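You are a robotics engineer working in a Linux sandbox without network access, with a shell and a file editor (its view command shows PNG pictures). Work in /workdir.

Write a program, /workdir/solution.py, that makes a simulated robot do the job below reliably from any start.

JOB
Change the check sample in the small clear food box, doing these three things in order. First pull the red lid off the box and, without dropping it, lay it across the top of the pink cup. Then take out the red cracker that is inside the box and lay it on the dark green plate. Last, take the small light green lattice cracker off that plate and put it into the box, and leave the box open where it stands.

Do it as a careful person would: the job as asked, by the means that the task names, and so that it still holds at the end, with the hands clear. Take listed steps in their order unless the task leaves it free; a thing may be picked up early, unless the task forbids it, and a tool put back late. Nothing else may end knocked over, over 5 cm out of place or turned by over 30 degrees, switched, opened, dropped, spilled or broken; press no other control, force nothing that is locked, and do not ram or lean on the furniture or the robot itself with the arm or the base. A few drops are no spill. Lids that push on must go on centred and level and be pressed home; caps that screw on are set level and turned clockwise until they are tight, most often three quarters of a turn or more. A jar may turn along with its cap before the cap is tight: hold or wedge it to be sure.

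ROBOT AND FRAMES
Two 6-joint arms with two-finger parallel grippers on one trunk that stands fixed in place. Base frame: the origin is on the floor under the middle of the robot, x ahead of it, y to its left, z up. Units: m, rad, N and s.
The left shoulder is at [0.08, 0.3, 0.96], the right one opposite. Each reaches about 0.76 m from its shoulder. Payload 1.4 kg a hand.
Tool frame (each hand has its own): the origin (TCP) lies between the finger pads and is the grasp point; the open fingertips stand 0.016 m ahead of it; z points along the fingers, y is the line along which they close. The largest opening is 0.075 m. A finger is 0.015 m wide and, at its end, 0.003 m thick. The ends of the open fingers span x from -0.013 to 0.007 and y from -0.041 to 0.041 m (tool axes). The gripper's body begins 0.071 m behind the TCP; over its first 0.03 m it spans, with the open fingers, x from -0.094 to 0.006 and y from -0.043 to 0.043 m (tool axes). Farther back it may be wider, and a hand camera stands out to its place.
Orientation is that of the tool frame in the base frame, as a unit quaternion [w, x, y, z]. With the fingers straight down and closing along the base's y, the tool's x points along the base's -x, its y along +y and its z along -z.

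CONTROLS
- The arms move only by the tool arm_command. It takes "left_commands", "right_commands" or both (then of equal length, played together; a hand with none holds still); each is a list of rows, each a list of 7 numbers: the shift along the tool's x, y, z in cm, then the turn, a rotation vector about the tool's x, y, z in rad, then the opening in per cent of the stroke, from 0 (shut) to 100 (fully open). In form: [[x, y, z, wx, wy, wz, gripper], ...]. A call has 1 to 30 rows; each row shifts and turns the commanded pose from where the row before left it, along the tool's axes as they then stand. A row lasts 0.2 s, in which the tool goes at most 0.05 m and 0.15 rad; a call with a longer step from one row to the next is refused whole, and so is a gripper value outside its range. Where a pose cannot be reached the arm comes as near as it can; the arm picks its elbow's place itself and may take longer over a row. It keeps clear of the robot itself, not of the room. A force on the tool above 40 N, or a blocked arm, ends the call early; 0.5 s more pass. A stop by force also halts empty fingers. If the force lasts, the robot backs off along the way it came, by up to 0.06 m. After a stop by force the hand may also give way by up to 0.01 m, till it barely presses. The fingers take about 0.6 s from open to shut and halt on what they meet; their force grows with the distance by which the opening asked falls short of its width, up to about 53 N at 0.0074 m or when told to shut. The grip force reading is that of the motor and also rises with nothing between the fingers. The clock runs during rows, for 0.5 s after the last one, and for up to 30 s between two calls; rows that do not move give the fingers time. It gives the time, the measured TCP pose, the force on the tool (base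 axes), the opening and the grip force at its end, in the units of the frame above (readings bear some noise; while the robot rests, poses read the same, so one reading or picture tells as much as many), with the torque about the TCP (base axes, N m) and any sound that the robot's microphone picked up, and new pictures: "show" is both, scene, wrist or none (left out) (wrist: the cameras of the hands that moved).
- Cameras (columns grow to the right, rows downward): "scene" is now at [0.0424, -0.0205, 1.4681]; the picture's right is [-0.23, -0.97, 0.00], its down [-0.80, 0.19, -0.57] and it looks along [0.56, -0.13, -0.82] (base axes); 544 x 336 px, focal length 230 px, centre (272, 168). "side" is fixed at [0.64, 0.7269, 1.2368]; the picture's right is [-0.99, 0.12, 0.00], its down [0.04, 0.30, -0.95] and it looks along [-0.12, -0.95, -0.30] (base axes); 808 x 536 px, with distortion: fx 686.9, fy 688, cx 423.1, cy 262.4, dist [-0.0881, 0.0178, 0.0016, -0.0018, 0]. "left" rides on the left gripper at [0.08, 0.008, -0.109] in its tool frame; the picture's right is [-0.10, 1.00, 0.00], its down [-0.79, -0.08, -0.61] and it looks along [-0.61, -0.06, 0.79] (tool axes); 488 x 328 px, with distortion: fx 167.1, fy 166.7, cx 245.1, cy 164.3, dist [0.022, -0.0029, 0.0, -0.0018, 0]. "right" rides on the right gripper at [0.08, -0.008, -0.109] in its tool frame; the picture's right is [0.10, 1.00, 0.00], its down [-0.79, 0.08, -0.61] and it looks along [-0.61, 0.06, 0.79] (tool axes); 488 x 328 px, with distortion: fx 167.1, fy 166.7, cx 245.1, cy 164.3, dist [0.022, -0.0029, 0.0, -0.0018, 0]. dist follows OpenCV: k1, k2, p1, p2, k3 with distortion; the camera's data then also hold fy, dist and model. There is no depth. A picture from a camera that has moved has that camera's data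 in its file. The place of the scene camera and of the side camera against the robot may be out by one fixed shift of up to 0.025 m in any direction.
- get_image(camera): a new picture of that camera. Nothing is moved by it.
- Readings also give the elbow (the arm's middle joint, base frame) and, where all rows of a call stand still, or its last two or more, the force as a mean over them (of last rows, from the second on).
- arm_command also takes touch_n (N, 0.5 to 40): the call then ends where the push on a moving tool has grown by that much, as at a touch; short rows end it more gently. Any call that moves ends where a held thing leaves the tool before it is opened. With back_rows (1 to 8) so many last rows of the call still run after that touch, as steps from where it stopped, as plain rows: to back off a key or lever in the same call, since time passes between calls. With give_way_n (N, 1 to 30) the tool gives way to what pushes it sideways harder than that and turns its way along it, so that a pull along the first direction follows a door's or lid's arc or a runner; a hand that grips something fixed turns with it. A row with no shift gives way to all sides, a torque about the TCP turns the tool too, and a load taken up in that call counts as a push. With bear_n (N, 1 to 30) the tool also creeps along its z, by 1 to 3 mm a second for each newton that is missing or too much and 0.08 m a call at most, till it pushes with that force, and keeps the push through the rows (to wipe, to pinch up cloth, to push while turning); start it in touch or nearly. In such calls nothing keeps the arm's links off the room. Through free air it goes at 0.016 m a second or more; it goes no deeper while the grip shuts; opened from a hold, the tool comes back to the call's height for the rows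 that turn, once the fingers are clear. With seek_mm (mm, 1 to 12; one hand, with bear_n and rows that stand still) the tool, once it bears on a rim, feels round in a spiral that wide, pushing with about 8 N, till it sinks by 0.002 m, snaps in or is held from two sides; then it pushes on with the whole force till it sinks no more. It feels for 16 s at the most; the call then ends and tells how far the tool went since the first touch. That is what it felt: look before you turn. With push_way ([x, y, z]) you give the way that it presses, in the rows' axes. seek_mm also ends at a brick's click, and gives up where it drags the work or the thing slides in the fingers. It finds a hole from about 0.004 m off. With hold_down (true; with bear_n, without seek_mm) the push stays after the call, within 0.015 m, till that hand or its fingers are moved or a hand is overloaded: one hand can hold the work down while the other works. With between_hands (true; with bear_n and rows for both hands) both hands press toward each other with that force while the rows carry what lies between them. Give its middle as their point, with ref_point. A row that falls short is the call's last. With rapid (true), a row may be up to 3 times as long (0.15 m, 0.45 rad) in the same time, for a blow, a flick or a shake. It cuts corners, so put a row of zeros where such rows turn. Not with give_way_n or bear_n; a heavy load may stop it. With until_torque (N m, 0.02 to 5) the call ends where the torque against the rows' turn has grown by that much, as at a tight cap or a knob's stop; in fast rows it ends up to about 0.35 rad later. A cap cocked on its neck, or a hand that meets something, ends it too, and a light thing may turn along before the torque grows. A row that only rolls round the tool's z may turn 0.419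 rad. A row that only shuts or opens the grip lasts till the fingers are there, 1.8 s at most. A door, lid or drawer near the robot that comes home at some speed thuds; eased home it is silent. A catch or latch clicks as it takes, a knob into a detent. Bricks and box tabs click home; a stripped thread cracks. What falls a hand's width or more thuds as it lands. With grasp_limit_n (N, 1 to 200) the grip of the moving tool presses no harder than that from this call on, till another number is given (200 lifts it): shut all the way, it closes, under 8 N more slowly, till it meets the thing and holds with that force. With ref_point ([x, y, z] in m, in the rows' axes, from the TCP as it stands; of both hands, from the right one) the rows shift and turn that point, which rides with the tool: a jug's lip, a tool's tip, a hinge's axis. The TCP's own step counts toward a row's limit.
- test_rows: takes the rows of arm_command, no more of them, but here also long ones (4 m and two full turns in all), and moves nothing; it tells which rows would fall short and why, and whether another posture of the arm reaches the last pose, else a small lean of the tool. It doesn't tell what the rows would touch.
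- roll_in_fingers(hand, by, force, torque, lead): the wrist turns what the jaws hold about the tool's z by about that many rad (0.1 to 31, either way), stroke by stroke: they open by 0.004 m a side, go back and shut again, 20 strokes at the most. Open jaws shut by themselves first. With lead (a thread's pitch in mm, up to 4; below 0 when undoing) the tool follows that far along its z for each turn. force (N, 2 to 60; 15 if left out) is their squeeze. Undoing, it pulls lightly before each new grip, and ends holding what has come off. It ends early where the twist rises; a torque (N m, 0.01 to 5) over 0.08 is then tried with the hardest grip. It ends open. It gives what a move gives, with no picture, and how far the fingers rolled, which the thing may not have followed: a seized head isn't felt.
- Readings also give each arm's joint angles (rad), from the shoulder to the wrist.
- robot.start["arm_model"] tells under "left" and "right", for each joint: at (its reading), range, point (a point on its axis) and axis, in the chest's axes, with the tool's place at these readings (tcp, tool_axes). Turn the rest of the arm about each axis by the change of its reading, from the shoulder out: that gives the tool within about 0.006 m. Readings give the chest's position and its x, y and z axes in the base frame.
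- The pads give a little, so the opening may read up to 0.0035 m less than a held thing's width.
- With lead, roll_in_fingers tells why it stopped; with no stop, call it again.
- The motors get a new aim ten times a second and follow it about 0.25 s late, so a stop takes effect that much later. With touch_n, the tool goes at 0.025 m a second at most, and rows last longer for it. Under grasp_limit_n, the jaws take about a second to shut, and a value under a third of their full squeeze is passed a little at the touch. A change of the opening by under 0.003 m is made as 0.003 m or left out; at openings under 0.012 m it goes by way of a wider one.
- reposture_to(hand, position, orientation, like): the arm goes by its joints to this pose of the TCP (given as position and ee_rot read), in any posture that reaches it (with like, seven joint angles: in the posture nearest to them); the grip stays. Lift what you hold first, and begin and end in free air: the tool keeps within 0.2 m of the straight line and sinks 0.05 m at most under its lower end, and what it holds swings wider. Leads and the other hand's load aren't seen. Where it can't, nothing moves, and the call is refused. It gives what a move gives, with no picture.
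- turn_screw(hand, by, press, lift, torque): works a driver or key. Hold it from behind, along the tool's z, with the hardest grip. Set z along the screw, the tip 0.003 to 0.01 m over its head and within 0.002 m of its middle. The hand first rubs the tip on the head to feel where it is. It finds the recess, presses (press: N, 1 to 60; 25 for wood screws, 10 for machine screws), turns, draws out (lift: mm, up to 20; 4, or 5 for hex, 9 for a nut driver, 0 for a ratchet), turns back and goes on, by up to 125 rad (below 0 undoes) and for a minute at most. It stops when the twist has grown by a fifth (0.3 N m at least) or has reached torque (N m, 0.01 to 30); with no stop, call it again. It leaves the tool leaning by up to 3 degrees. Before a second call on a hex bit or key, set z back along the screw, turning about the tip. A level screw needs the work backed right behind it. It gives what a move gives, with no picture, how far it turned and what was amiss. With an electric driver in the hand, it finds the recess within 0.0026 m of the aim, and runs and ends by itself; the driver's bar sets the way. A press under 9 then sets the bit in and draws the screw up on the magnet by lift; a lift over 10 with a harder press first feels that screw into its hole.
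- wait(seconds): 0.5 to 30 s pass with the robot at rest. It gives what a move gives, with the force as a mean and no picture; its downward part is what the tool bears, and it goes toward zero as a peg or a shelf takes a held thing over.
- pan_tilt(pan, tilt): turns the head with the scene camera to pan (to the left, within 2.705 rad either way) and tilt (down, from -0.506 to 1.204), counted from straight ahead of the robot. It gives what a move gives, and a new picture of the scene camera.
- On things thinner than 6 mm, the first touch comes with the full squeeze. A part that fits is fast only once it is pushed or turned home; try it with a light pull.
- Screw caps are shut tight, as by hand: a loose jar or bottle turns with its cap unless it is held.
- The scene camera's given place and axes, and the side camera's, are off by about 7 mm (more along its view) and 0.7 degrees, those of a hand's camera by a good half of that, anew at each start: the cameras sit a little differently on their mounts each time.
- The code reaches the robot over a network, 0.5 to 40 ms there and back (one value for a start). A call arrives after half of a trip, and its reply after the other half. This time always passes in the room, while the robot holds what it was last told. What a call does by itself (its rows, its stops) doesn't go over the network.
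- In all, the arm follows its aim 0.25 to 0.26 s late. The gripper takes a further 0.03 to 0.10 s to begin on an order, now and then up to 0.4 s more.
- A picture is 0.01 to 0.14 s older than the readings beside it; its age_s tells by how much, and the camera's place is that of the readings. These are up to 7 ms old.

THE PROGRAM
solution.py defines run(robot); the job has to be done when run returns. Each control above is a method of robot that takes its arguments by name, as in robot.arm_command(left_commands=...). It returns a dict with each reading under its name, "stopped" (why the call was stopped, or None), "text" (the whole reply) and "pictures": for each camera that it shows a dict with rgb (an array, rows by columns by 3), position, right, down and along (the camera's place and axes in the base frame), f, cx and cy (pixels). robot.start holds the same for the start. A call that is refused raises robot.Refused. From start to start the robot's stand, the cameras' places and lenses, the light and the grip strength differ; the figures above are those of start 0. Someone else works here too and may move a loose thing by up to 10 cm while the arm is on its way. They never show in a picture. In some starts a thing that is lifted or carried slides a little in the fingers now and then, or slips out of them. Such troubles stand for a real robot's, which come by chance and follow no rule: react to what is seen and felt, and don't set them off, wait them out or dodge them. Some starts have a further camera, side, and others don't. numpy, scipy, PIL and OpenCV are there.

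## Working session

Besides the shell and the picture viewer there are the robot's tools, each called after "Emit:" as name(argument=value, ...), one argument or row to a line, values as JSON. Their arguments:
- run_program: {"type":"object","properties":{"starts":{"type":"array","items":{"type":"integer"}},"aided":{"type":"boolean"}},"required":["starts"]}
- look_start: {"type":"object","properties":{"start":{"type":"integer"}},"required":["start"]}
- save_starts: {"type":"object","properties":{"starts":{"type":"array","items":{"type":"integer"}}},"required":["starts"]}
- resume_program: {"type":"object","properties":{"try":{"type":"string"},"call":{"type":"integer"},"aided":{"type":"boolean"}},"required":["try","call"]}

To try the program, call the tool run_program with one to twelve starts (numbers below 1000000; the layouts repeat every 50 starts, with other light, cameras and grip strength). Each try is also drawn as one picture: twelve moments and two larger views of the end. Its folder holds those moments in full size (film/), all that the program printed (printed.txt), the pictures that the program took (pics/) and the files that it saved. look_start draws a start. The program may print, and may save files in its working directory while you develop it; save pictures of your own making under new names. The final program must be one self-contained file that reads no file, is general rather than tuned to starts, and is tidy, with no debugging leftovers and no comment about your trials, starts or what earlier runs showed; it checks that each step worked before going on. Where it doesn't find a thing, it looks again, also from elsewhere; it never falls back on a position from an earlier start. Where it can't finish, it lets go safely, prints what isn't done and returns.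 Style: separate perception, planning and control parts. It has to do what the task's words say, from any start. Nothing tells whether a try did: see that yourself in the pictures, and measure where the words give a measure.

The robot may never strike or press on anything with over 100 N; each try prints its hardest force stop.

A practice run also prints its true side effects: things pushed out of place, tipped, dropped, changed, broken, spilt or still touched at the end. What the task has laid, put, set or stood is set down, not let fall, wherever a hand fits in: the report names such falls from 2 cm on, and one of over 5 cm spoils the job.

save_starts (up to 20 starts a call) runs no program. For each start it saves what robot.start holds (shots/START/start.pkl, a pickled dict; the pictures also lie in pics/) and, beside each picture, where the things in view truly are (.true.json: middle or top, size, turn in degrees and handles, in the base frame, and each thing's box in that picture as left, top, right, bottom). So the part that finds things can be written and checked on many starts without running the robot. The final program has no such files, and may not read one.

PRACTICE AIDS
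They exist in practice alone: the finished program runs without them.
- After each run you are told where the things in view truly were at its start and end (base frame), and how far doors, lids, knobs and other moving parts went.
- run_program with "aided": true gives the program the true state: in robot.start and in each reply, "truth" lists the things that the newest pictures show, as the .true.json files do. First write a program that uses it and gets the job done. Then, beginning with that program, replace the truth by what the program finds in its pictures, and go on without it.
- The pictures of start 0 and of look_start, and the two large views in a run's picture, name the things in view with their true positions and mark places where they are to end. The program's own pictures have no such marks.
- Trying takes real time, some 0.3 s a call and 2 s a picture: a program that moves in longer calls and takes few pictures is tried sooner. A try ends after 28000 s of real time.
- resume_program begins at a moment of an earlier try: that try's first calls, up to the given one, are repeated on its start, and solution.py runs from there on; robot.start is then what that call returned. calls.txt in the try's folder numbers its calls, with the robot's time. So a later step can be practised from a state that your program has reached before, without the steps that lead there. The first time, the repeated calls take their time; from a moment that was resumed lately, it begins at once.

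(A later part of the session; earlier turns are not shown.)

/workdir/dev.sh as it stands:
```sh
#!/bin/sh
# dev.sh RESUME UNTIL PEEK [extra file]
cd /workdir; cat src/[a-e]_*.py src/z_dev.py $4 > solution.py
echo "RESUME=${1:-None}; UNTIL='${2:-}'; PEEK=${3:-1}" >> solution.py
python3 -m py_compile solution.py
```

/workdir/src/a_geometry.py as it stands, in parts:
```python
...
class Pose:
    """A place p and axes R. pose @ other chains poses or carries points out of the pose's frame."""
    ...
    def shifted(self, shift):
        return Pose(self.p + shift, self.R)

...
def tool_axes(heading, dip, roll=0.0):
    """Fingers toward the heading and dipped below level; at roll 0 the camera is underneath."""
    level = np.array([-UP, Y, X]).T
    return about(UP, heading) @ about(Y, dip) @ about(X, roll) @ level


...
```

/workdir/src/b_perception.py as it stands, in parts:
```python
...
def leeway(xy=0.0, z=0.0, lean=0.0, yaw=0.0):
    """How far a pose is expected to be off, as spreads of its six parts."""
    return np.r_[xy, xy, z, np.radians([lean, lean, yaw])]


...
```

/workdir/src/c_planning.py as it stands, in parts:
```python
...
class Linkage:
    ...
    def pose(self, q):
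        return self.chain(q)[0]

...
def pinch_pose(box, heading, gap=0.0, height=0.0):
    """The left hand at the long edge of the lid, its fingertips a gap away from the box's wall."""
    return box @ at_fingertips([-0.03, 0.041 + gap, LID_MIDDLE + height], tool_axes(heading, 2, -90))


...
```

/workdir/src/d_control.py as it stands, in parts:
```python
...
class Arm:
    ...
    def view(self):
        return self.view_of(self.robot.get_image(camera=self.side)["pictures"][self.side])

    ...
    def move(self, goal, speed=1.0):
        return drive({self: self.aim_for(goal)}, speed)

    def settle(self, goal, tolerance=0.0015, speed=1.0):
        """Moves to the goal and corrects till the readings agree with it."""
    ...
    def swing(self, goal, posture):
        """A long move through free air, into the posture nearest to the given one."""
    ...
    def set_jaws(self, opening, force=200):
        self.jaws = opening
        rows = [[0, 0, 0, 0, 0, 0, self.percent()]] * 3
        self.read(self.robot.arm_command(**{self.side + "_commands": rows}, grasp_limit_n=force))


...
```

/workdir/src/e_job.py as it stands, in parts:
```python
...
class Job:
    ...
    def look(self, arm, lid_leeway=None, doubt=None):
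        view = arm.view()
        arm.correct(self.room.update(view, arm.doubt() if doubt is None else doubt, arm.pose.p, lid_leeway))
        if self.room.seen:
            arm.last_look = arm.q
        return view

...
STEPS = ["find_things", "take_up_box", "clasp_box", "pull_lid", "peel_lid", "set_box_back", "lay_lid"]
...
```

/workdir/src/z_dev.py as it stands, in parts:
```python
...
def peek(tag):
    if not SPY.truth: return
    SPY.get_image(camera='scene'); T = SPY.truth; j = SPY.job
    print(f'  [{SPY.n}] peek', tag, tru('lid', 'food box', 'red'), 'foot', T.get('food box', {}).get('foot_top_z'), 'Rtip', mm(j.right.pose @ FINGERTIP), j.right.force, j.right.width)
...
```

View /workdir/view/a.png

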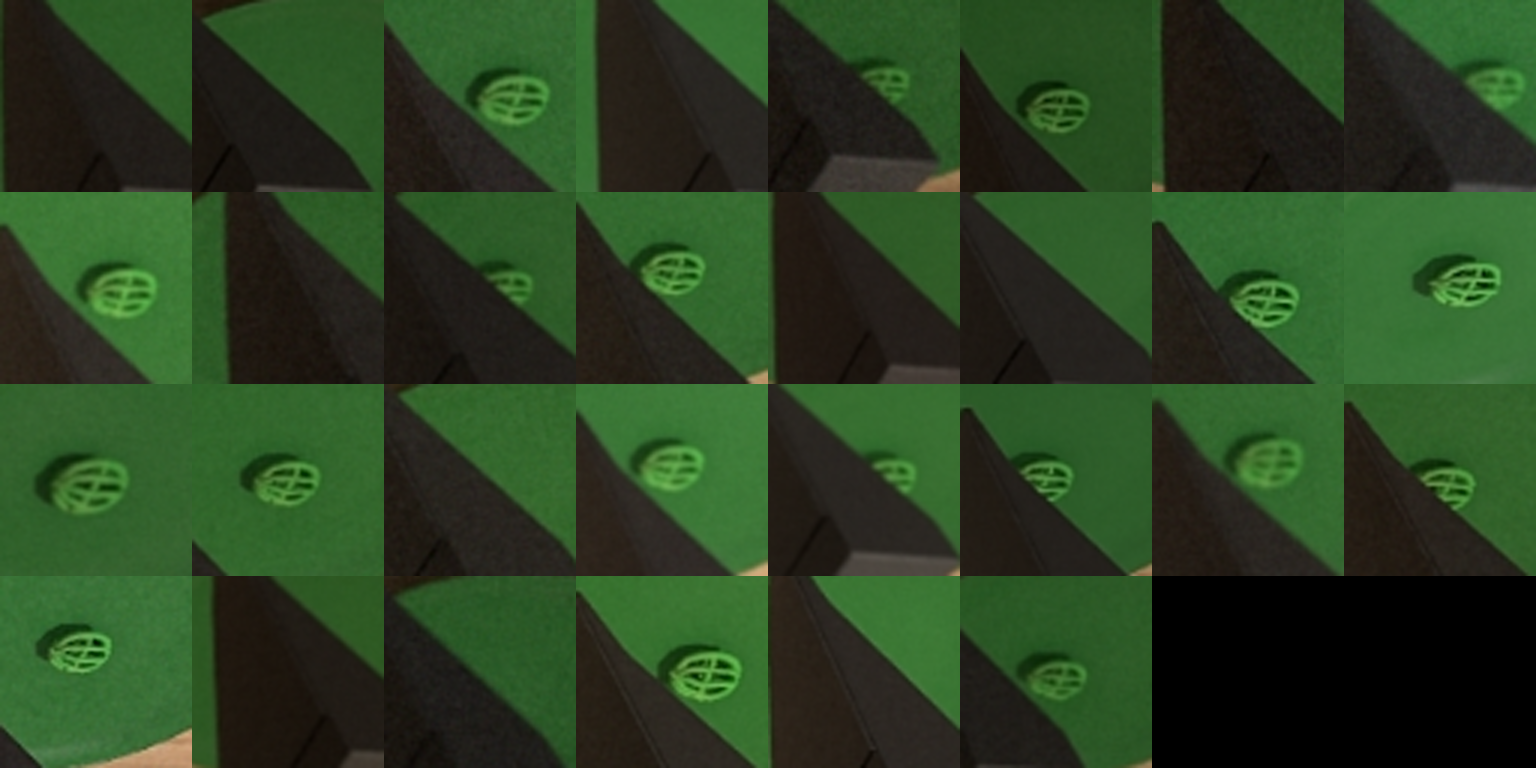

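```bash
cd /workdir && tail -3 runs/045_start0/calls.txt; ls runs/045_start0/*.pkl; grep "==" runs/045_start*/log.txt | grep lay_lid; cat > exp/p5.py <<'E'

DOWN_POSTURE = np.array([0.5, 0.9, 1.2, 0.9, 1.4, -0.5])
def tips(place, axes): return Pose(np.asarray(place) - axes @ [0, 0, 0.014], axes)
def crack(self):
    right, left, room = self.right, self.left, self.room
    left.move(left.pose.shifted([-0.03, 0.06, 0.05]))
    left.move(pinch_pose(self.box, -66, 0.11, 0.10))
    plate, box = room.plate.pose, self.box
    right.move(right.pose.shifted([-0.02, -0.04, 0.04]))
    right.swing(tips(plate.p + [-0.03, 0, 0.16], tool_axes(50, 70)), DOWN_POSTURE); right.last_look = None
    self.look(right, leeway(xy=0.004, z=0.003, lean=1, yaw=2))
    right.jaws = 0.042
    ax = tool_axes(90 + box.yaw, 70)
    for p in (plate.p + [0, 0, 0.08], box.p + [0, -0.06, 0.10], box.p + [0, -0.01, 0.078], box.p + [0, 0, 0.035], box.p + [0, 0, 0.008]):
        right.settle(tips(p, ax)); right.view(); peek('p')
    right.set_jaws(0, 5); right.view()
    right.move(tips(box.p + [0, -0.008, 0.085], ax), 0.5); right.view(); peek('up')
    right.move(tips(plate.p + [0, -0.04, 0.09], ax), 0.7); right.view()
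    right.settle(tips(plate.p + [0, -0.045, 0.012], ax), speed=0.5); right.view(); peek('down')
    right.set_jaws(0.042)
    right.move(tips(plate.p + [0, -0.045, 0.08], ax), 0.7); right.view()
    right.move(tips(box.p + [0, -0.01, 0.085], ax), 0.5); right.view()
Job.crack = crack
STEPS.append('crack')
E
./dev.sh "('045_start0','lay_lid')" '' 0 exp/p5.py
```

```text
101 92.6 s get_image
102 92.7 s get_image
103 92.7 s get_image
runs/045_start0/clasp_box.pkl
runs/045_start0/find_things.pkl
runs/045_start0/lay_lid.pkl
runs/045_start0/peel_lid.pkl
runs/045_start0/pull_lid.pkl
runs/045_start0/set_box_back.pkl
runs/045_start0/take_up_box.pkl
runs/045_start0/log.txt:== lay_lid call 85 t 76.2
runs/045_start2/log.txt:== lay_lid call 86 t 78.9
runs/045_start3/log.txt:== lay_lid call 170 t 153.9
runs/045_start4/log.txt:== lay_lid call 73 t 68.2
runs/045_start5/log.txt:== lay_lid call 76 t 66.4
```

Emit:
resume_program(
  try="045_start0",
  call=85,
  aided=true,
)

```text
start 0: the program ran to its end; ended at 162 s after 79 calls; force stops 0; side effects: none; picture: runs/048_start0/film.png
truly, at the start (base frame, m): food box middle [0.5, 0.03, 0.83], turned 0.0 degrees; cracker middle [0.5, 0.03, 0.812], turned -90.0 degrees; side plate middle [0.51, -0.18, 0.81], turned -90.0 degrees; cracker middle [0.51, -0.18, 0.814], turned -90.0 degrees; marker pen middle [0.63, -0.351, 0.808], turned -90.0 degrees; lid middle [0.5, 0.03, 0.859], turned 0.0 degrees; marker cap middle [0.682, -0.351, 0.809], turned -90.0 degrees; top left chest drawer middle [0.554, 0.194, 0.644], slid to 0.0 (shut 0.0, open 0.343); top right chest drawer middle [0.554, -0.194, 0.644], slid to 0.0 (shut 0.0, open 0.343); dial middle [0.71, -0.3, 0.848], turned to 0.0 degrees (shut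 0.0, open 355.0); kitchen timer middle [0.71, -0.3, 0.817], turned -90.0 degrees; plastic cup middle [0.66, -0.05, 0.85], turned -90.0 degrees; tumbler middle [0.78, 0.33, 0.846], turned -90.0 degrees; dish cloth middle [0.582, 0.638, 0.801], its own corners [[0.478, 0.747, 0.801], [0.472, 0.54, 0.801], [0.681, 0.533, 0.801], [0.686, 0.74, 0.802]], 100% lying open
truly, at the end (base frame, m): food box middle [0.499, 0.026, 0.83], turned -15.0 degrees; cracker middle [0.516, -0.216, 0.814], turned -116.0 degrees; side plate middle [0.51, -0.18, 0.81], turned -90.0 degrees; lid middle [0.662, -0.05, 0.898], turned 11.0 degrees; plastic cup middle [0.66, -0.05, 0.85], turned -90.0 degrees; top left chest drawer middle [0.554, 0.194, 0.644], slid to 0.0 (shut 0.0, open 0.343); tumbler middle [0.78, 0.33, 0.846], turned -90.0 degrees; top right chest drawer middle [0.554, -0.194, 0.644], slid to 0.0 (shut 0.0, open 0.343); dial middle [0.71, -0.3, 0.848], turned to 0.0 degrees (shut 0.0, open 355.0); kitchen timer middle [0.71, -0.3, 0.817], turned -90.0 degrees; marker pen middle [0.63, -0.351, 0.808], turned -90.0 degrees; marker cap middle [0.682, -0.351, 0.809], turned -90.0 degrees
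truly, parts that move: top left chest drawer slides from 0 (shut) to 343 (open) mm: 0 at the start, 0 to 0 on the way, 0 at the end; top right chest drawer slides from 0 (shut) to 343 (open) mm: 0 at the start, 0 to 0 on the way, 0 at the end; dial turns from 0 (shut) to 355 (open) degrees: 0 at the start, 0 to 0 on the way, 0 at the end; middle left chest drawer slides from 0 (shut) to 343 (open) mm: 0 at the start, 0 to 0 on the way, 0 at the end; middle right chest drawer slides from 0 (shut) to 343 (open) mm: 0 at the start, 0 to 0 on the way, 0 at the end
```

```bash
cd /workdir && ls && wc -l src/*.py && cat dev.sh && cat src/a_geometry.py
```

```text
__pycache__
dev.sh
exp
mk.sh
pics
runs
shots
solution.py
src
start0
tools
view
  155 src/a_geometry.py
  293 src/b_perception.py
  105 src/c_planning.py
  131 src/d_control.py
  165 src/e_job.py
   81 src/z_dev.py
  930 total
#!/bin/sh
# dev.sh RESUME UNTIL PEEK [extra file]
cd /workdir; cat src/[a-e]_*.py src/z_dev.py $4 > solution.py
echo "RESUME=${1:-None}; UNTIL='${2:-}'; PEEK=${3:-1}" >> solution.py
python3 -m py_compile solution.py
"""Change the check sample in the clear food box.

The box is too light to stay down when its lid is pulled, and only its very bottom is narrow
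enough for the jaws. So the left hand lifts it a little by the edge of the lid, the right hand
takes it by the bottom, and the two pull. The left hand lays the lid on the cup; the right hand
sets the box back and exchanges the crackers.

Parts: geometry, shapes, perception, planning, control, and the steps of the job.
Lengths are in metres; angles are in degrees unless they belong to joints or rotation vectors.
"""
import cv2
import numpy as np
from scipy.ndimage import map_coordinates
from scipy.optimize import least_squares
from scipy.spatial.transform import Rotation


class Trouble(Exception):
    """A step of the job could not be done."""


# ------------------------------------------------------------------------------------ geometry

X, Y, UP = np.eye(3)


def rotation(vector):
    return Rotation.from_rotvec(vector).as_matrix()


def rotation_vector(matrix):
    return Rotation.from_matrix(matrix).as_rotvec()


def about(axis, degrees):
    return rotation(np.asarray(axis) * np.radians(degrees))


def length(vector):
    return float(np.linalg.norm(vector))


class Pose:
    """A place p and axes R. pose @ other chains poses or carries points out of the pose's frame."""

    def __init__(self, p=(0, 0, 0), R=np.eye(3)):
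        self.p, self.R = np.array(p, float), np.array(R, float)

    def __matmul__(self, other):
        if isinstance(other, Pose):
            return Pose(self @ other.p, self.R @ other.R)
        return np.asarray(other, float) @ self.R.T + self.p

    def inverse(self):
        return Pose(-self.R.T @ self.p, self.R.T)

    def shifted(self, shift):
        return Pose(self.p + shift, self.R)

    def turned(self, turn, pivot=None):
        pivot = self.p if pivot is None else pivot
        return Pose(pivot + turn @ (self.p - pivot), turn @ self.R)

    def nudged(self, step, pivot=None):
        """Turned by the rotation vector step[3:] about the pivot, then shifted by step[:3]."""
        return self.turned(rotation(step[3:]), pivot).shifted(step[:3])

    def step_to(self, other):
        return np.r_[other.p - self.p, rotation_vector(other.R @ self.R.T)]

    @property
    def yaw(self):
        return float(np.degrees(np.arctan2(self.R[1, 0], self.R[0, 0])))

    @property
    def lean(self):
        return float(np.degrees(np.arccos(min(1.0, self.R[2, 2]))))


def upright(place, yaw=0.0):
    return Pose(place, about(UP, yaw))


def tool_axes(heading, dip, roll=0.0):
    """Fingers toward the heading and dipped below level; at roll 0 the camera is underneath."""
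    level = np.array([-UP, Y, X]).T
    return about(UP, heading) @ about(Y, dip) @ about(X, roll) @ level


# -------------------------------------------------------------------------------------- shapes

LID_HALF_WIDTH = 0.049
LID_MIDDLE = 0.0595        # height of the lid's rim over the bottom of the shut box
PLATE_RADIUS = 0.1
CUP_RADIUS, CUP_HEIGHT = 0.0363, 0.1
STROKE = 0.075
FINGERTIP = np.array([0.0065, 0, 0.016])   # between the fingers' ends, on the camera's side


def ring(radius, z, count=32):
    angle = np.arange(count) * 2 * np.pi / count
    return np.c_[radius * np.cos(angle), radius * np.sin(angle), np.full(count, z)]


def rounded(half_length, half_width, radius, z):
    points = []
    for quarter, (sx, sy) in enumerate([(1, 1), (-1, 1), (-1, -1), (1, -1)]):
        for angle in (quarter + np.arange(4) / 3) * np.pi / 2:
            points.append([sx * (half_length - radius) + radius * np.cos(angle),
                           sy * (half_width - radius) + radius * np.sin(angle), z])
    return np.array(points)


def block(xs, ys, zs):
    return np.array([[x, y, z] for x in xs for y in ys for z in zs])


class Thing:
    """A coloured solid made of convex parts. Its covers hide its outline but add none."""

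    def __init__(self, name, colour, parts, covers=(), round_=True):
        self.name, self.colour, self.round = name, colour, round_
        self.parts, self.covers = parts, list(covers)
        self.pose = None


def make_lid():
    """The lid, with its origin where the middle of the shut box's bottom is."""
    body = np.vstack([rounded(0.0825, 0.0485, 0.025, 0.0515), rounded(0.0825, 0.0485, 0.025, 0.0665),
                      rounded(0.0815, 0.0475, 0.024, 0.0675)])
    flaps = [block((side * 0.082, side * 0.0845), (-0.027, 0.027), (0.0415, 0.0645))
             for side in (1, -1)]
    return Thing("red lid", "red", [body] + flaps, round_=False)


def make_cup():
    return Thing("pink cup", "pink", [np.vstack([ring(CUP_RADIUS, CUP_HEIGHT), ring(0.028, 0.002)])])


def make_plate():
    return Thing("green plate", "green", [np.vstack([ring(PLATE_RADIUS, 0.02, 48), ring(0.05, 0)])])


FINGER_CUTS = [(0.0140, -0.006, 0.0015), (0.0110, -0.008, 0.0025), (-0.013, -0.027, 0.0058),
               (-0.060, -0.080, 0.028)]    # z along the finger, x of its sloped edge, thickness


def make_fingers(opening):
    def piece(cuts, side):
        return np.vstack([block((FINGERTIP[0], x), (side * opening / 2, side * (opening / 2 + t)), (z,))
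                          for z, x, t in cuts])
    return Thing("fingers", "black", [piece(FINGER_CUTS[:3], side) for side in (-1, 1)],
                 covers=[piece(FINGER_CUTS[2:], side) for side in (-1, 1)])
```

```bash
cd /workdir && cat src/b_perception.py
```

```text
# ---------------------------------------------------------------------------------- perception

def leeway(xy=0.0, z=0.0, lean=0.0, yaw=0.0):
    """How far a pose is expected to be off, as spreads of its six parts."""
    return np.r_[xy, xy, z, np.radians([lean, lean, yaw])]


FIXED = leeway()


class View:
    """A picture, the pose of its camera, and for each colour how much a pixel speaks for it."""

    def __init__(self, picture):
        u, _, v = np.linalg.svd(np.c_[picture["right"], picture["down"], picture["along"]])
        self.pose = Pose(picture["position"], u @ v)
        self.focal = np.array([picture["f"], picture.get("fy", picture["f"])])
        self.centre = np.array([picture["cx"], picture["cy"]]) - 0.5
        self.distortion = np.array(picture.get("dist", np.zeros(5)), float)
        self.rgb = picture["rgb"].astype(np.float32)
        self.smooth = cv2.GaussianBlur(self.rgb, (0, 0), 0.7) + 4
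        warm = np.log(self.smooth[..., 0] / self.smooth[..., 1])
        blue = np.log(self.smooth[..., 2] / self.smooth[..., 1])
        value = self.smooth.max(2)
        tint = warm + 0.8 * blue     # alike for wood, walls and greys, whatever the light
        plain = (abs(tint) < 0.3) & (value > 40) & (value < 240)
        self.tint = tint - (np.median(tint[plain]) if plain.any() else 0)
        depth = warm - 1.8 * blue
        self.evidence = {"red": (self.tint > 0.5) & (depth > 0.85),
                         "pink": (self.tint > 0.28) & (depth < 0.8),
                         "green": self.tint < -0.55,
                         "black": -1.8 * np.log(value)}
        self.evidence = {k: v.astype(np.float32) for k, v in self.evidence.items()}

    def project(self, points):
        """Pixels of points that are given in the camera's frame."""
        depth = np.maximum(points[..., 2], 1e-3)
        x, y = points[..., 0] / depth, points[..., 1] / depth
        k1, k2, p1, p2, _ = self.distortion
        r2 = np.minimum(x * x + y * y, 5)
        bend = 1 + k1 * r2 + k2 * r2 * r2
        return np.stack([x * bend + 2 * p1 * x * y + p2 * (r2 + 2 * x * x),
                         y * bend + 2 * p2 * x * y + p1 * (r2 + 2 * y * y)], -1) * self.focal + self.centre

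    def on_level(self, pixels, height):
        """Where the rays through the pixels meet a level plane."""
        flat = (np.asarray(pixels, float).reshape(-1, 1, 2) - self.centre) / self.focal
        flat = cv2.undistortPoints(flat, np.eye(3), self.distortion)[:, 0]
        rays = np.c_[flat, np.ones(len(flat))] @ self.pose.R.T
        return self.pose.p + rays * ((height - self.pose.p[2]) / np.minimum(rays[:, 2:], -1e-3))

    def shows(self, pixels):
        return np.all((pixels > 1) & (pixels < np.array(self.rgb.shape[1::-1]) - 2), -1)

    def blobs(self, mask, least):
        """The pixels of each connected patch of a mask, largest first."""
        count, labels, stats, _ = cv2.connectedComponentsWithStats(mask.astype(np.uint8))
        order = sorted(range(1, count), key=lambda k: -stats[k, cv2.CC_STAT_AREA])
        return [np.argwhere(labels == k)[:, ::-1] for k in order if stats[k, cv2.CC_STAT_AREA] >= least]


def sample(image, pixels):
    return map_coordinates(image, [pixels[..., 1], pixels[..., 0]], order=1, mode="nearest")


def outline(view, camera, thing, pose, spacing=2.5):
    """Points of a thing (in its own frame) on its silhouette, their pixels and outward normals."""
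    seen_from = camera.inverse() @ pose
    solids = thing.parts + thing.covers
    flat = lambda points: 100 * points[:, :2] / np.maximum(points[:, 2:], 1e-3)
    corners = [flat(seen_from @ solid).astype(np.float32) for solid in solids]
    hulls = [cv2.convexHull(c, returnPoints=False).ravel() for c in corners]
    points, ways = [np.zeros((0, 3))], [np.zeros((0, 3))]
    for k, part in enumerate(thing.parts):
        loop = part[np.r_[hulls[k], hulls[k][0]]]
        if (seen_from @ loop)[:, 2].min() < 0.015:
            continue
        run = np.r_[0, np.cumsum(np.linalg.norm(np.diff(view.project(seen_from @ loop), axis=0), axis=1))]
        at = np.arange(0.5, run[-1], max(spacing, run[-1] / 200))
        edge = np.searchsorted(run, at) - 1
        way = loop[edge + 1] - loop[edge]
        here = loop[edge] + way * ((at - run[edge]) / np.diff(run)[edge])[:, None]
        bare = [all(cv2.pointPolygonTest(corners[m][hulls[m]], tuple(spot), True) < -0.5
                    for m in range(len(solids)) if m != k) for spot in flat(seen_from @ here).tolist()]
        points.append(here[bare])
        ways.append(way[bare])
    points, ways = np.vstack(points), np.vstack(ways)
    pixels = view.project(seen_from @ points)
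    along = view.project(seen_from @ (points + 1e-3 * ways)) - pixels
    along /= np.linalg.norm(along, axis=1, keepdims=True) + 1e-12
    return points, pixels, np.c_[along[:, 1], -along[:, 0]]


def find_edges(view, colour, pixels, normals, reach):
    """How far along each normal the colour ends; NaN where it doesn't, or where a hand hides it."""
    offsets = np.arange(-reach - 3, reach + 3.1, 0.5)
    lines = pixels[:, None] + offsets[:, None] * normals[:, None]
    evidence, shown = sample(view.evidence[colour], lines), view.shows(lines)
    fall = np.zeros_like(evidence)
    for k in (1, 2, 3):
        fall[:, 6:-6] += (evidence[:, 6 - k:-6 - k] - evidence[:, 6 + k:k - 6]) / 3
    edge = (fall > 0.55) & (fall >= np.roll(fall, 1, 1)) & (fall >= np.roll(fall, -1, 1))
    edge &= np.roll(shown, 5, 1) & np.roll(shown, -5, 1)
    nearest = np.clip(np.where(edge, abs(offsets), np.inf).argmin(1), 6, len(offsets) - 7)
    across = lines[np.arange(len(lines))[:, None], nearest[:, None] + np.arange(-5, 6)]
    rgb = np.stack([sample(view.rgb[..., k], across) for k in range(3)], -1)
    inside, outside = rgb[:, :2].mean(1), rgb[:, -2:].mean(1)
    contrast = inside - outside
    share = np.einsum("nsc,nc->ns", rgb - outside[:, None], contrast) / ((contrast ** 2).sum(1)[:, None] + 1e-6)
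    found = edge.any(1)
    if colour != "black":
        found &= (outside.max(1) > 62) | (np.ptp(outside, axis=1) > 22)
    return np.where(found, offsets[nearest] - 2.75 + 0.5 * np.clip(share, 0, 1).sum(1), np.nan)


def search(view, thing, pose, radius, step, yaws=(0,), axes=(X, Y)):
    """The pose on a grid round the given one at which the outline parts the colour best.

    Returns it with the share of the outline that does.
    """
    ticks = np.arange(-round(radius / step), round(radius / step) + 1) * step
    shifts = np.array([a * axes[0] + b * axes[1] for a in ticks for b in ticks])
    best = (pose, 0.0)
    for yaw in yaws:
        turned = pose.turned(about(UP, yaw))
        points, _, normals = outline(view, view.pose, thing, turned)
        if len(points) < 8:
            continue
        every = max(1, len(points) // 60)
        points, normals = points[::every], normals[::every]
        seen = view.pose.inverse() @ (turned @ points + shifts[:, None])
        pixels = view.project(seen)
        margin = (1.5 + 0.7 * step * view.focal[0] / np.maximum(seen[..., 2:], 0.03)) * normals
        evidence = view.evidence[thing.colour]
        fall = sample(evidence, pixels - margin) - sample(evidence, pixels + margin)
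        score = (np.clip(fall, 0, 1) * view.shows(pixels)).mean(1)
        rank = score - 0.02 * np.linalg.norm(shifts, axis=1) / radius - 1e-4 * abs(yaw)
        if rank.max() > best[1]:
            best = (turned.shifted(shifts[rank.argmax()]), float(rank.max()))
    return best


class Guess:
    """A thing in a fit: its expected pose, its leeway, and afterwards how well it was seen."""

    def __init__(self, thing, leeway_, start=None):
        self.thing, self.leeway = thing, leeway_
        self.expected = thing.pose
        self.pose = thing.pose if start is None else start
        self.support = 0.0


def fit(view, guesses, camera_leeway=FIXED, pivot=None, reaches=(12, 6, 3, 2)):
    """Moves the camera and the things till their outlines lie on the picture's edges.

    Returns the camera's correction, as a step about the pivot.
    """
    spread = np.concatenate([camera_leeway] + [g.leeway for g in guesses])
    free = np.flatnonzero(spread)
    steps = np.concatenate([np.zeros(6)] + [g.expected.step_to(g.pose) for g in guesses])

    def poses(steps):
        return view.pose.nudged(steps[:6], pivot), [g.expected.nudged(s) for g, s in
                                                    zip(guesses, steps[6:].reshape(-1, 6))]

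    def misfits(steps):
        camera, placed = poses(steps)
        return [((view.project(camera.inverse() @ pose @ points) - pixels) * normals).sum(1)
                for pose, (points, pixels, normals, _) in zip(placed, marks)]

    for reach in reaches:
        camera, placed = poses(steps)
        marks = []
        for guess, pose in zip(guesses, placed):
            points, pixels, normals = outline(view, camera, guess.thing, pose)
            offsets = find_edges(view, guess.thing.colour, pixels, normals, reach)
            found = np.isfinite(offsets)
            marks.append((points[found], (pixels + offsets[:, None] * normals)[found], normals[found],
                          max(25, view.shows(pixels).sum())))
        for _ in range(4):
            misfit = np.concatenate(misfits(steps))
            slopes = np.stack([np.concatenate(misfits(steps + 1e-5 * unit)) - misfit
                               for unit in np.eye(len(steps))[free]], 1) / 1e-5
            weighted = slopes.T / (1 + (misfit / max(0.5, reach / 4)) ** 2)
            strain = np.where(free < 6, 0, steps[free] / spread[free])
            prior = 2 / spread[free] ** 2 / (1 + (strain / 2) ** 2)
            steps[free] -= np.linalg.solve(weighted @ slopes + np.diag(prior),
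                                           weighted @ misfit + prior * steps[free])
    for guess, pose, misfit, mark in zip(guesses, poses(steps)[1], misfits(steps), marks):
        guess.pose, guess.support = pose, float((abs(misfit) < 1.2).sum() / mark[3])
    view.pose = view.pose.nudged(steps[:6], pivot)
    return steps[:6]


def find_own_fingers(view, opening):
    """For a view in tool axes: how far the fingers lie from their due place, and how well seen."""
    fingers = make_fingers(opening)
    fingers.pose = Pose()
    start, _ = search(view, fingers, fingers.pose, 0.012, 0.0015, axes=view.pose.R.T[:2])
    guess = Guess(fingers, leeway(xy=0.006, z=0.006), start)
    fit(view, [guess], reaches=(4, 3, 2))
    return guess.pose.p, guess.support


def find_other_fingers(view, tool, opening, radius, lid):
    """The shift that puts the other hand's fingers where they are seen at the lid, or None."""
    fingers = make_fingers(opening)
    fingers.pose = tool
    start, _ = search(view, fingers, tool, radius, 0.0015)
    guess = Guess(fingers, leeway(xy=radius, z=0.002), start)
    fit(view, [guess], reaches=(4, 3, 2))
    return guess.pose.p - tool.p if guess.support > 0.5 else None


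def survey(view, lid, cup, plate):
    """Finds the three things and the height of their table in a picture from the head."""
    patches = view.blobs(view.evidence["green"] > 0, 300)
    if not patches:
        return False
    below = view.pose.p[2] - 1
    rim = view.on_level(patches[0], below)[:, :2].astype(np.float32)
    table = view.pose.p[2] - PLATE_RADIUS / cv2.minEnclosingCircle(rim)[1] - 0.02
    guesses = []
    for thing in (plate, lid, cup):
        middle = thing.parts[0][:, 2].mean()
        best = (None, 0.0)
        for patch in view.blobs(view.evidence[thing.colour] > 0, 60)[:5]:
            place = view.on_level(patch.mean(0), table + middle)[0] - middle * UP
            if guesses and length(place - guesses[0].pose.p) > 0.5:
                continue
            found = search(view, thing, upright(place), 0.03, 0.006, (0,) if thing.round else range(-90, 90, 10))
            best = max(best, found, key=lambda f: f[1])
        if best[1] < 0.5:
            return False
        thing.pose = best[0]
        guesses.append(Guess(thing, leeway(xy=0.05, yaw=0 if thing.round else 20)))
    rise = fit(view, guesses, leeway(z=0.05), reaches=(6, 3, 2))[:3]
    for guess in guesses:
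        guess.thing.pose = guess.pose.shifted(-rise)
    return min(g.support for g in guesses) > 0.45


class Room:
    """What is known of the things on the table, kept up to date from the cameras."""

    def __init__(self):
        self.lid, self.cup, self.plate = make_lid(), make_cup(), make_plate()
        self.table = None
        self.lid_carried = False
        self.seen = set()

    def update(self, view, camera_leeway, pivot, lid_leeway=None):
        """Fits the camera and the things in view to one another; returns the camera's correction."""
        guesses = []
        for thing in (self.lid, self.plate, self.cup):
            spread = leeway(xy=0.004, yaw=0 if thing.round else 4)
            if thing is self.lid and lid_leeway is not None:
                spread = lid_leeway
            yaws = (0,) if thing.round else (-8, 0, 8)
            start, score = search(view, thing, thing.pose, 0.032, 0.008, yaws)
            if score < 0.6 and not (thing is self.lid and self.lid_carried):
                yaws = (0,) if thing.round else range(-40, 41, 10)
                elsewhere, better = search(view, thing, thing.pose, 0.128, 0.008, yaws)
                if better > max(0.4, 1.3 * score):
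                    start, score = elsewhere, better
                    spread = leeway(xy=0.1, yaw=0 if thing.round else 30)
            if score > 0.15:
                guesses.append(Guess(thing, spread, start))
        self.seen = set()
        if not guesses:
            return np.zeros(6)
        step = fit(view, guesses, camera_leeway, pivot)
        for guess in guesses:
            if guess.support > 0.25:
                guess.thing.pose = guess.pose
                self.seen.add(guess.thing)
        return step if self.seen else np.zeros(6)

    def take_bearings(self, view, camera_leeway, pivot, things, radius):
        """Fits the camera alone to things whose poses are known; returns its correction or None."""
        first = things[0]
        shift = first.pose.p - search(view, first, first.pose, radius, radius / 6)[0].p if radius else np.zeros(3)
        view.pose = view.pose.shifted(shift)
        guesses = [Guess(thing, FIXED) for thing in things]
        step = fit(view, guesses, camera_leeway, pivot + shift, (16, 10, 6, 4, 3, 2))
        return step + np.r_[shift, 0, 0, 0] if guesses[0].support > 0.3 else None

    def shift_all(self, shift):
        for thing in (self.lid, self.cup, self.plate):
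            thing.pose = thing.pose.shifted(shift)
        self.table = self.plate.pose.p[2]
```

```bash
cd /workdir && cat src/c_planning.py src/d_control.py
```

```text
# ------------------------------------------------------------------------------------ planning

JOINTS = [0, 1, 3, 4, 5, 6]                      # the readings that belong to real joints
STIFFNESS = np.array([80, 80, 80, 10, 10, 10])   # N m per rad
STICTION = np.array([4.5, 10, 6.5, 11, 9, 8]) * 1e-3   # rad that a joint trails its command


class Linkage:
    """The kinematics of one arm, as its motors read them."""

    def __init__(self, model, chest):
        self.chest = chest
        self.rest = np.array(model["at"])[JOINTS]
        self.low, self.high = np.array(model["range"])[JOINTS].T
        self.points = np.array(model["point"])[JOINTS]
        axes = np.array(model["axis"])[JOINTS]
        self.axes = axes / np.linalg.norm(axes, axis=1, keepdims=True)
        self.tool = Pose(model["tcp"], Rotation.from_matrix(np.array(model["tool_axes"]).T).as_matrix())

    def chain(self, q):
        """The tool's pose and its Jacobian."""
        link, axes, points = self.chest, [], []
        for axis, point, turn in zip(self.axes, self.points, rotation(self.axes * (q - self.rest)[:, None])):
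            axes.append(link.R @ axis)
            points.append(link @ point)
            link = link @ Pose(point - turn @ point, turn)
        tool = link @ self.tool
        return tool, np.vstack([np.cross(axes, tool.p - points).T, np.transpose(axes)])

    def pose(self, q):
        return self.chain(q)[0]

    def within(self, q, margin):
        return np.clip(q, self.low + margin, self.high - margin)

    def solve(self, goal, near, margin=0.03):
        """The joint angles that come nearest to the goal, and by how much they miss it."""
        weights = np.array([1, 1, 1, 0.08, 0.08, 0.08])
        result = least_squares(lambda q: weights * goal.step_to(self.pose(q)), self.within(near, margin + 1e-3),
                               lambda q: weights[:, None] * self.chain(q)[1],
                               bounds=(self.low + margin, self.high - margin), max_nfev=40)
        return result.x, length(result.fun)

    def freedom(self, goal, near):
        """How far the joints stay from their ends at the goal; below zero if it is out of reach."""
        q, miss = self.solve(goal, near, 0.0)
        return min((q - self.low).min(), (self.high - q).min()) - 50 * miss

    def yielding(self, q, force, point):
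        """How far the commanded angles must lead for the tool to exert a force at a point of it."""
        tool, jacobian = self.chain(q)
        return jacobian.T @ np.r_[force, np.cross(tool.R @ point, force)] / STIFFNESS


LEVEL_POSTURE = np.array([0, 1.1, 1.6, -1.2, 0.4, 1.5])       # left hand level, jaws one above the other
CAMERA_UP_POSTURE = np.array([1, 0.9, 1.5, 0.6, 2.4, -1.7])   # right hand rolled, its camera on top
HANDOVER_HEIGHT = 0.032
CLASP_DIP = 42
CLASP_SPOT = np.array([-0.040, 0, 0.004])    # fingertips on the box, just past its bevelled corners


def at_fingertips(place, axes):
    return Pose(np.asarray(place) - axes @ FINGERTIP, axes)


def pinch_pose(box, heading, gap=0.0, height=0.0):
    """The left hand at the long edge of the lid, its fingertips a gap away from the box's wall."""
    return box @ at_fingertips([-0.03, 0.041 + gap, LID_MIDDLE + height], tool_axes(heading, 2, -90))


def clasp_pose(box, back=0.0, height=0.0, dip=CLASP_DIP):
    """The right hand at the near end of the box, with its jaws on either side of the bottom."""
    return box @ at_fingertips(CLASP_SPOT + [-back, 0, height], tool_axes(0, dip, 180))


def plan_clasp(right, home, height):
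    """The pose of the box nearest to home, at that height, in which the right hand can hold it."""
    options = [(x, yaw) for x in (0, -0.02, -0.04, -0.07, -0.1) for yaw in range(0, -42, -2)]
    for x, yaw in sorted(options, key=lambda o: -300 * o[0] + abs(o[1])):
        box = upright(home.p + [x, 0, height], home.yaw + yaw)
        if right.freedom(clasp_pose(box), CAMERA_UP_POSTURE) > (0.1 if height else 0.04):
            return box
    raise Trouble("the right hand cannot reach the box")


def plan_pinch(left, box, handover):
    """The heading, against the box, that leaves the left arm most freedom now and at the handover."""
    def merit(heading):
        freedom = min(left.freedom(pinch_pose(pose, heading), LEVEL_POSTURE) for pose in (box, handover))
        return min(freedom, 0.2) - 0.002 * abs(heading + 68)
    return max(range(-86, -57, 4), key=merit)


def lid_on_cup(cup, yaw, height=0.0):
    return upright(cup.p + (CUP_HEIGHT - 0.064 + height) * UP, yaw)


def plan_lid_yaw(left, grip, cup, box):
    """The turn of the lid on the cup that the left arm reaches best."""
    def merit(yaw):
        freedom = min(left.freedom(lid_on_cup(cup, yaw, h) @ grip, LEVEL_POSTURE) for h in (0, 0.03))
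        return min(freedom, 0.15) - 0.001 * abs(yaw - 10)
    return max(range(-20, 61, 5), key=merit)


# ------------------------------------------------------------------------------------- control

class Arm:
    """One arm. Goals are given in the room's frame; what its camera sees corrects its readings."""

    def __init__(self, robot, side):
        self.robot, self.side = robot, side
        start = robot.start
        self.links = Linkage(start["arm_model"][side], Pose(start["chest position"], np.transpose(start["chest axes"])))
        self.shift, self.twist = np.zeros(3), np.eye(3)
        self.mount_shift, self.mount_support = np.zeros(3), 0.0
        self.last_look = None
        self.read(start)
        self.command = self.sensed
        self.jaws = self.width
        self.view_of(start["pictures"][side])

    def read(self, reply):
        w, *xyz = reply[self.side + "_ee_rot"]
        self.sensed = Pose(reply[self.side + "_position"], Rotation.from_quat([*xyz, w]).as_matrix())
        self.q = np.array(reply[self.side + "_joint angles"])[JOINTS]
        self.width = reply[self.side + "_width"]
        self.force = np.array(reply[self.side + "_contact_force"])

    @property
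    def pose(self):
        return Pose(self.sensed.p + self.shift, self.twist @ self.sensed.R)

    def as_read(self, goal):
        return Pose(goal.p - self.shift, self.twist.T @ goal.R)

    def correct(self, step):
        self.shift = self.shift + step[:3]
        self.twist = rotation(step[3:]) @ self.twist

    def freedom(self, goal, near):
        return self.links.freedom(self.as_read(goal), near)

    def view_of(self, picture):
        """A view from the hand's camera, whose place on the hand is checked against the fingers."""
        view = View(picture)
        mount = view.pose = self.sensed.inverse() @ view.pose
        if self.mount_support < 0.9 and self.width > STROKE - 0.0005:
            shift, support = find_own_fingers(view, self.width)
            if support > self.mount_support:
                self.mount_shift, self.mount_support = -shift, support
        view.pose = self.pose @ mount.shifted(self.mount_shift)
        return view

    def view(self):
        return self.view_of(self.robot.get_image(camera=self.side)["pictures"][self.side])

    def doubt(self):
        """How far the hand may be from where it is thought to be; it grows as the joints turn."""
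        share = 1.0 if self.last_look is None else min(1.0, 0.25 + length(self.q - self.last_look))
        return share * leeway(xy=0.012, z=0.012, lean=3, yaw=3)

    def aim(self):
        return self.links.solve(self.command, self.q, 0.0)[0]

    def aim_for(self, goal):
        """The commanded angles that bring the joints to the goal against their friction."""
        error = self.links.solve(self.as_read(goal), self.q)[0] - self.q
        lead, way = self.aim() - self.q, np.sign(error)
        pushing = error + way * np.clip(way * lead, 0.7 * STICTION, 0.03)
        return self.q + np.where(abs(error) > 0.2 * STICTION, pushing, 0.8 * lead)

    def rows_to(self, aim, count):
        """Rows that ease the command to the given angles."""
        start, rows = self.aim(), []
        for share in (1 - np.cos(np.pi * np.arange(1, count + 1) / count)) / 2:
            pose = self.links.pose(start + share * (self.links.within(aim, 0.015) - start))
            step = self.command.inverse() @ pose
            rows.append([*map(float, 100 * step.p), *map(float, rotation_vector(step.R)), self.percent()])
            self.command = pose
        return rows

    def percent(self):
        return float(np.clip(100 * self.jaws / STROKE, 0, 100))

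    def move(self, goal, speed=1.0):
        return drive({self: self.aim_for(goal)}, speed)

    def settle(self, goal, tolerance=0.0015, speed=1.0):
        """Moves to the goal and corrects till the readings agree with it."""
        reachable = self.links.pose(self.links.solve(self.as_read(goal), self.q)[0])
        for _ in range(7):
            miss = self.sensed.step_to(reachable)
            if length(miss[:3]) < tolerance and length(miss[3:]) < 0.02:
                break
            if self.move(goal, speed)["stopped"]:
                break

    def swing(self, goal, posture):
        """A long move through free air, into the posture nearest to the given one."""
        q, _ = self.links.solve(self.as_read(goal), posture, 0.05)
        for _ in range(2):
            reply = drive({self: q})
            if not reply["stopped"]:
                return
        raise Trouble(f"the {self.side} arm is held up")

    def set_jaws(self, opening, force=200):
        self.jaws = opening
        rows = [[0, 0, 0, 0, 0, 0, self.percent()]] * 3
        self.read(self.robot.arm_command(**{self.side + "_commands": rows}, grasp_limit_n=force))


def drive(aims, speed=1.0):
    """Takes one or both arms together to the commanded angles given for each."""
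    count = 3
    for arm, aim in aims.items():
        start = arm.aim()
        way = [arm.links.pose(start + share * (aim - start)) for share in np.linspace(0, 1, 5)]
        steps = np.array([a.step_to(b) for a, b in zip(way, way[1:])]) * 4
        rows = max(np.linalg.norm(steps[:, :3], axis=1).max() / 0.022, np.linalg.norm(steps[:, 3:], axis=1).max() / 0.085)
        count = max(count, int(np.ceil(rows / speed)))
    commands = {arm.side + "_commands": arm.rows_to(aim, count) for arm, aim in aims.items()}
    robot = next(iter(aims)).robot
    for first in range(0, count, 30):
        reply = robot.arm_command(**{name: rows[first:first + 30] for name, rows in commands.items()})
        cut_short = [arm for arm in aims if reply["stopped"] or arm.side + " hand out of reach" in reply["text"]]
        for arm in aims:
            arm.read(reply)
            if arm in cut_short:
                arm.command = arm.sensed
        if cut_short:
            break
    return reply
```

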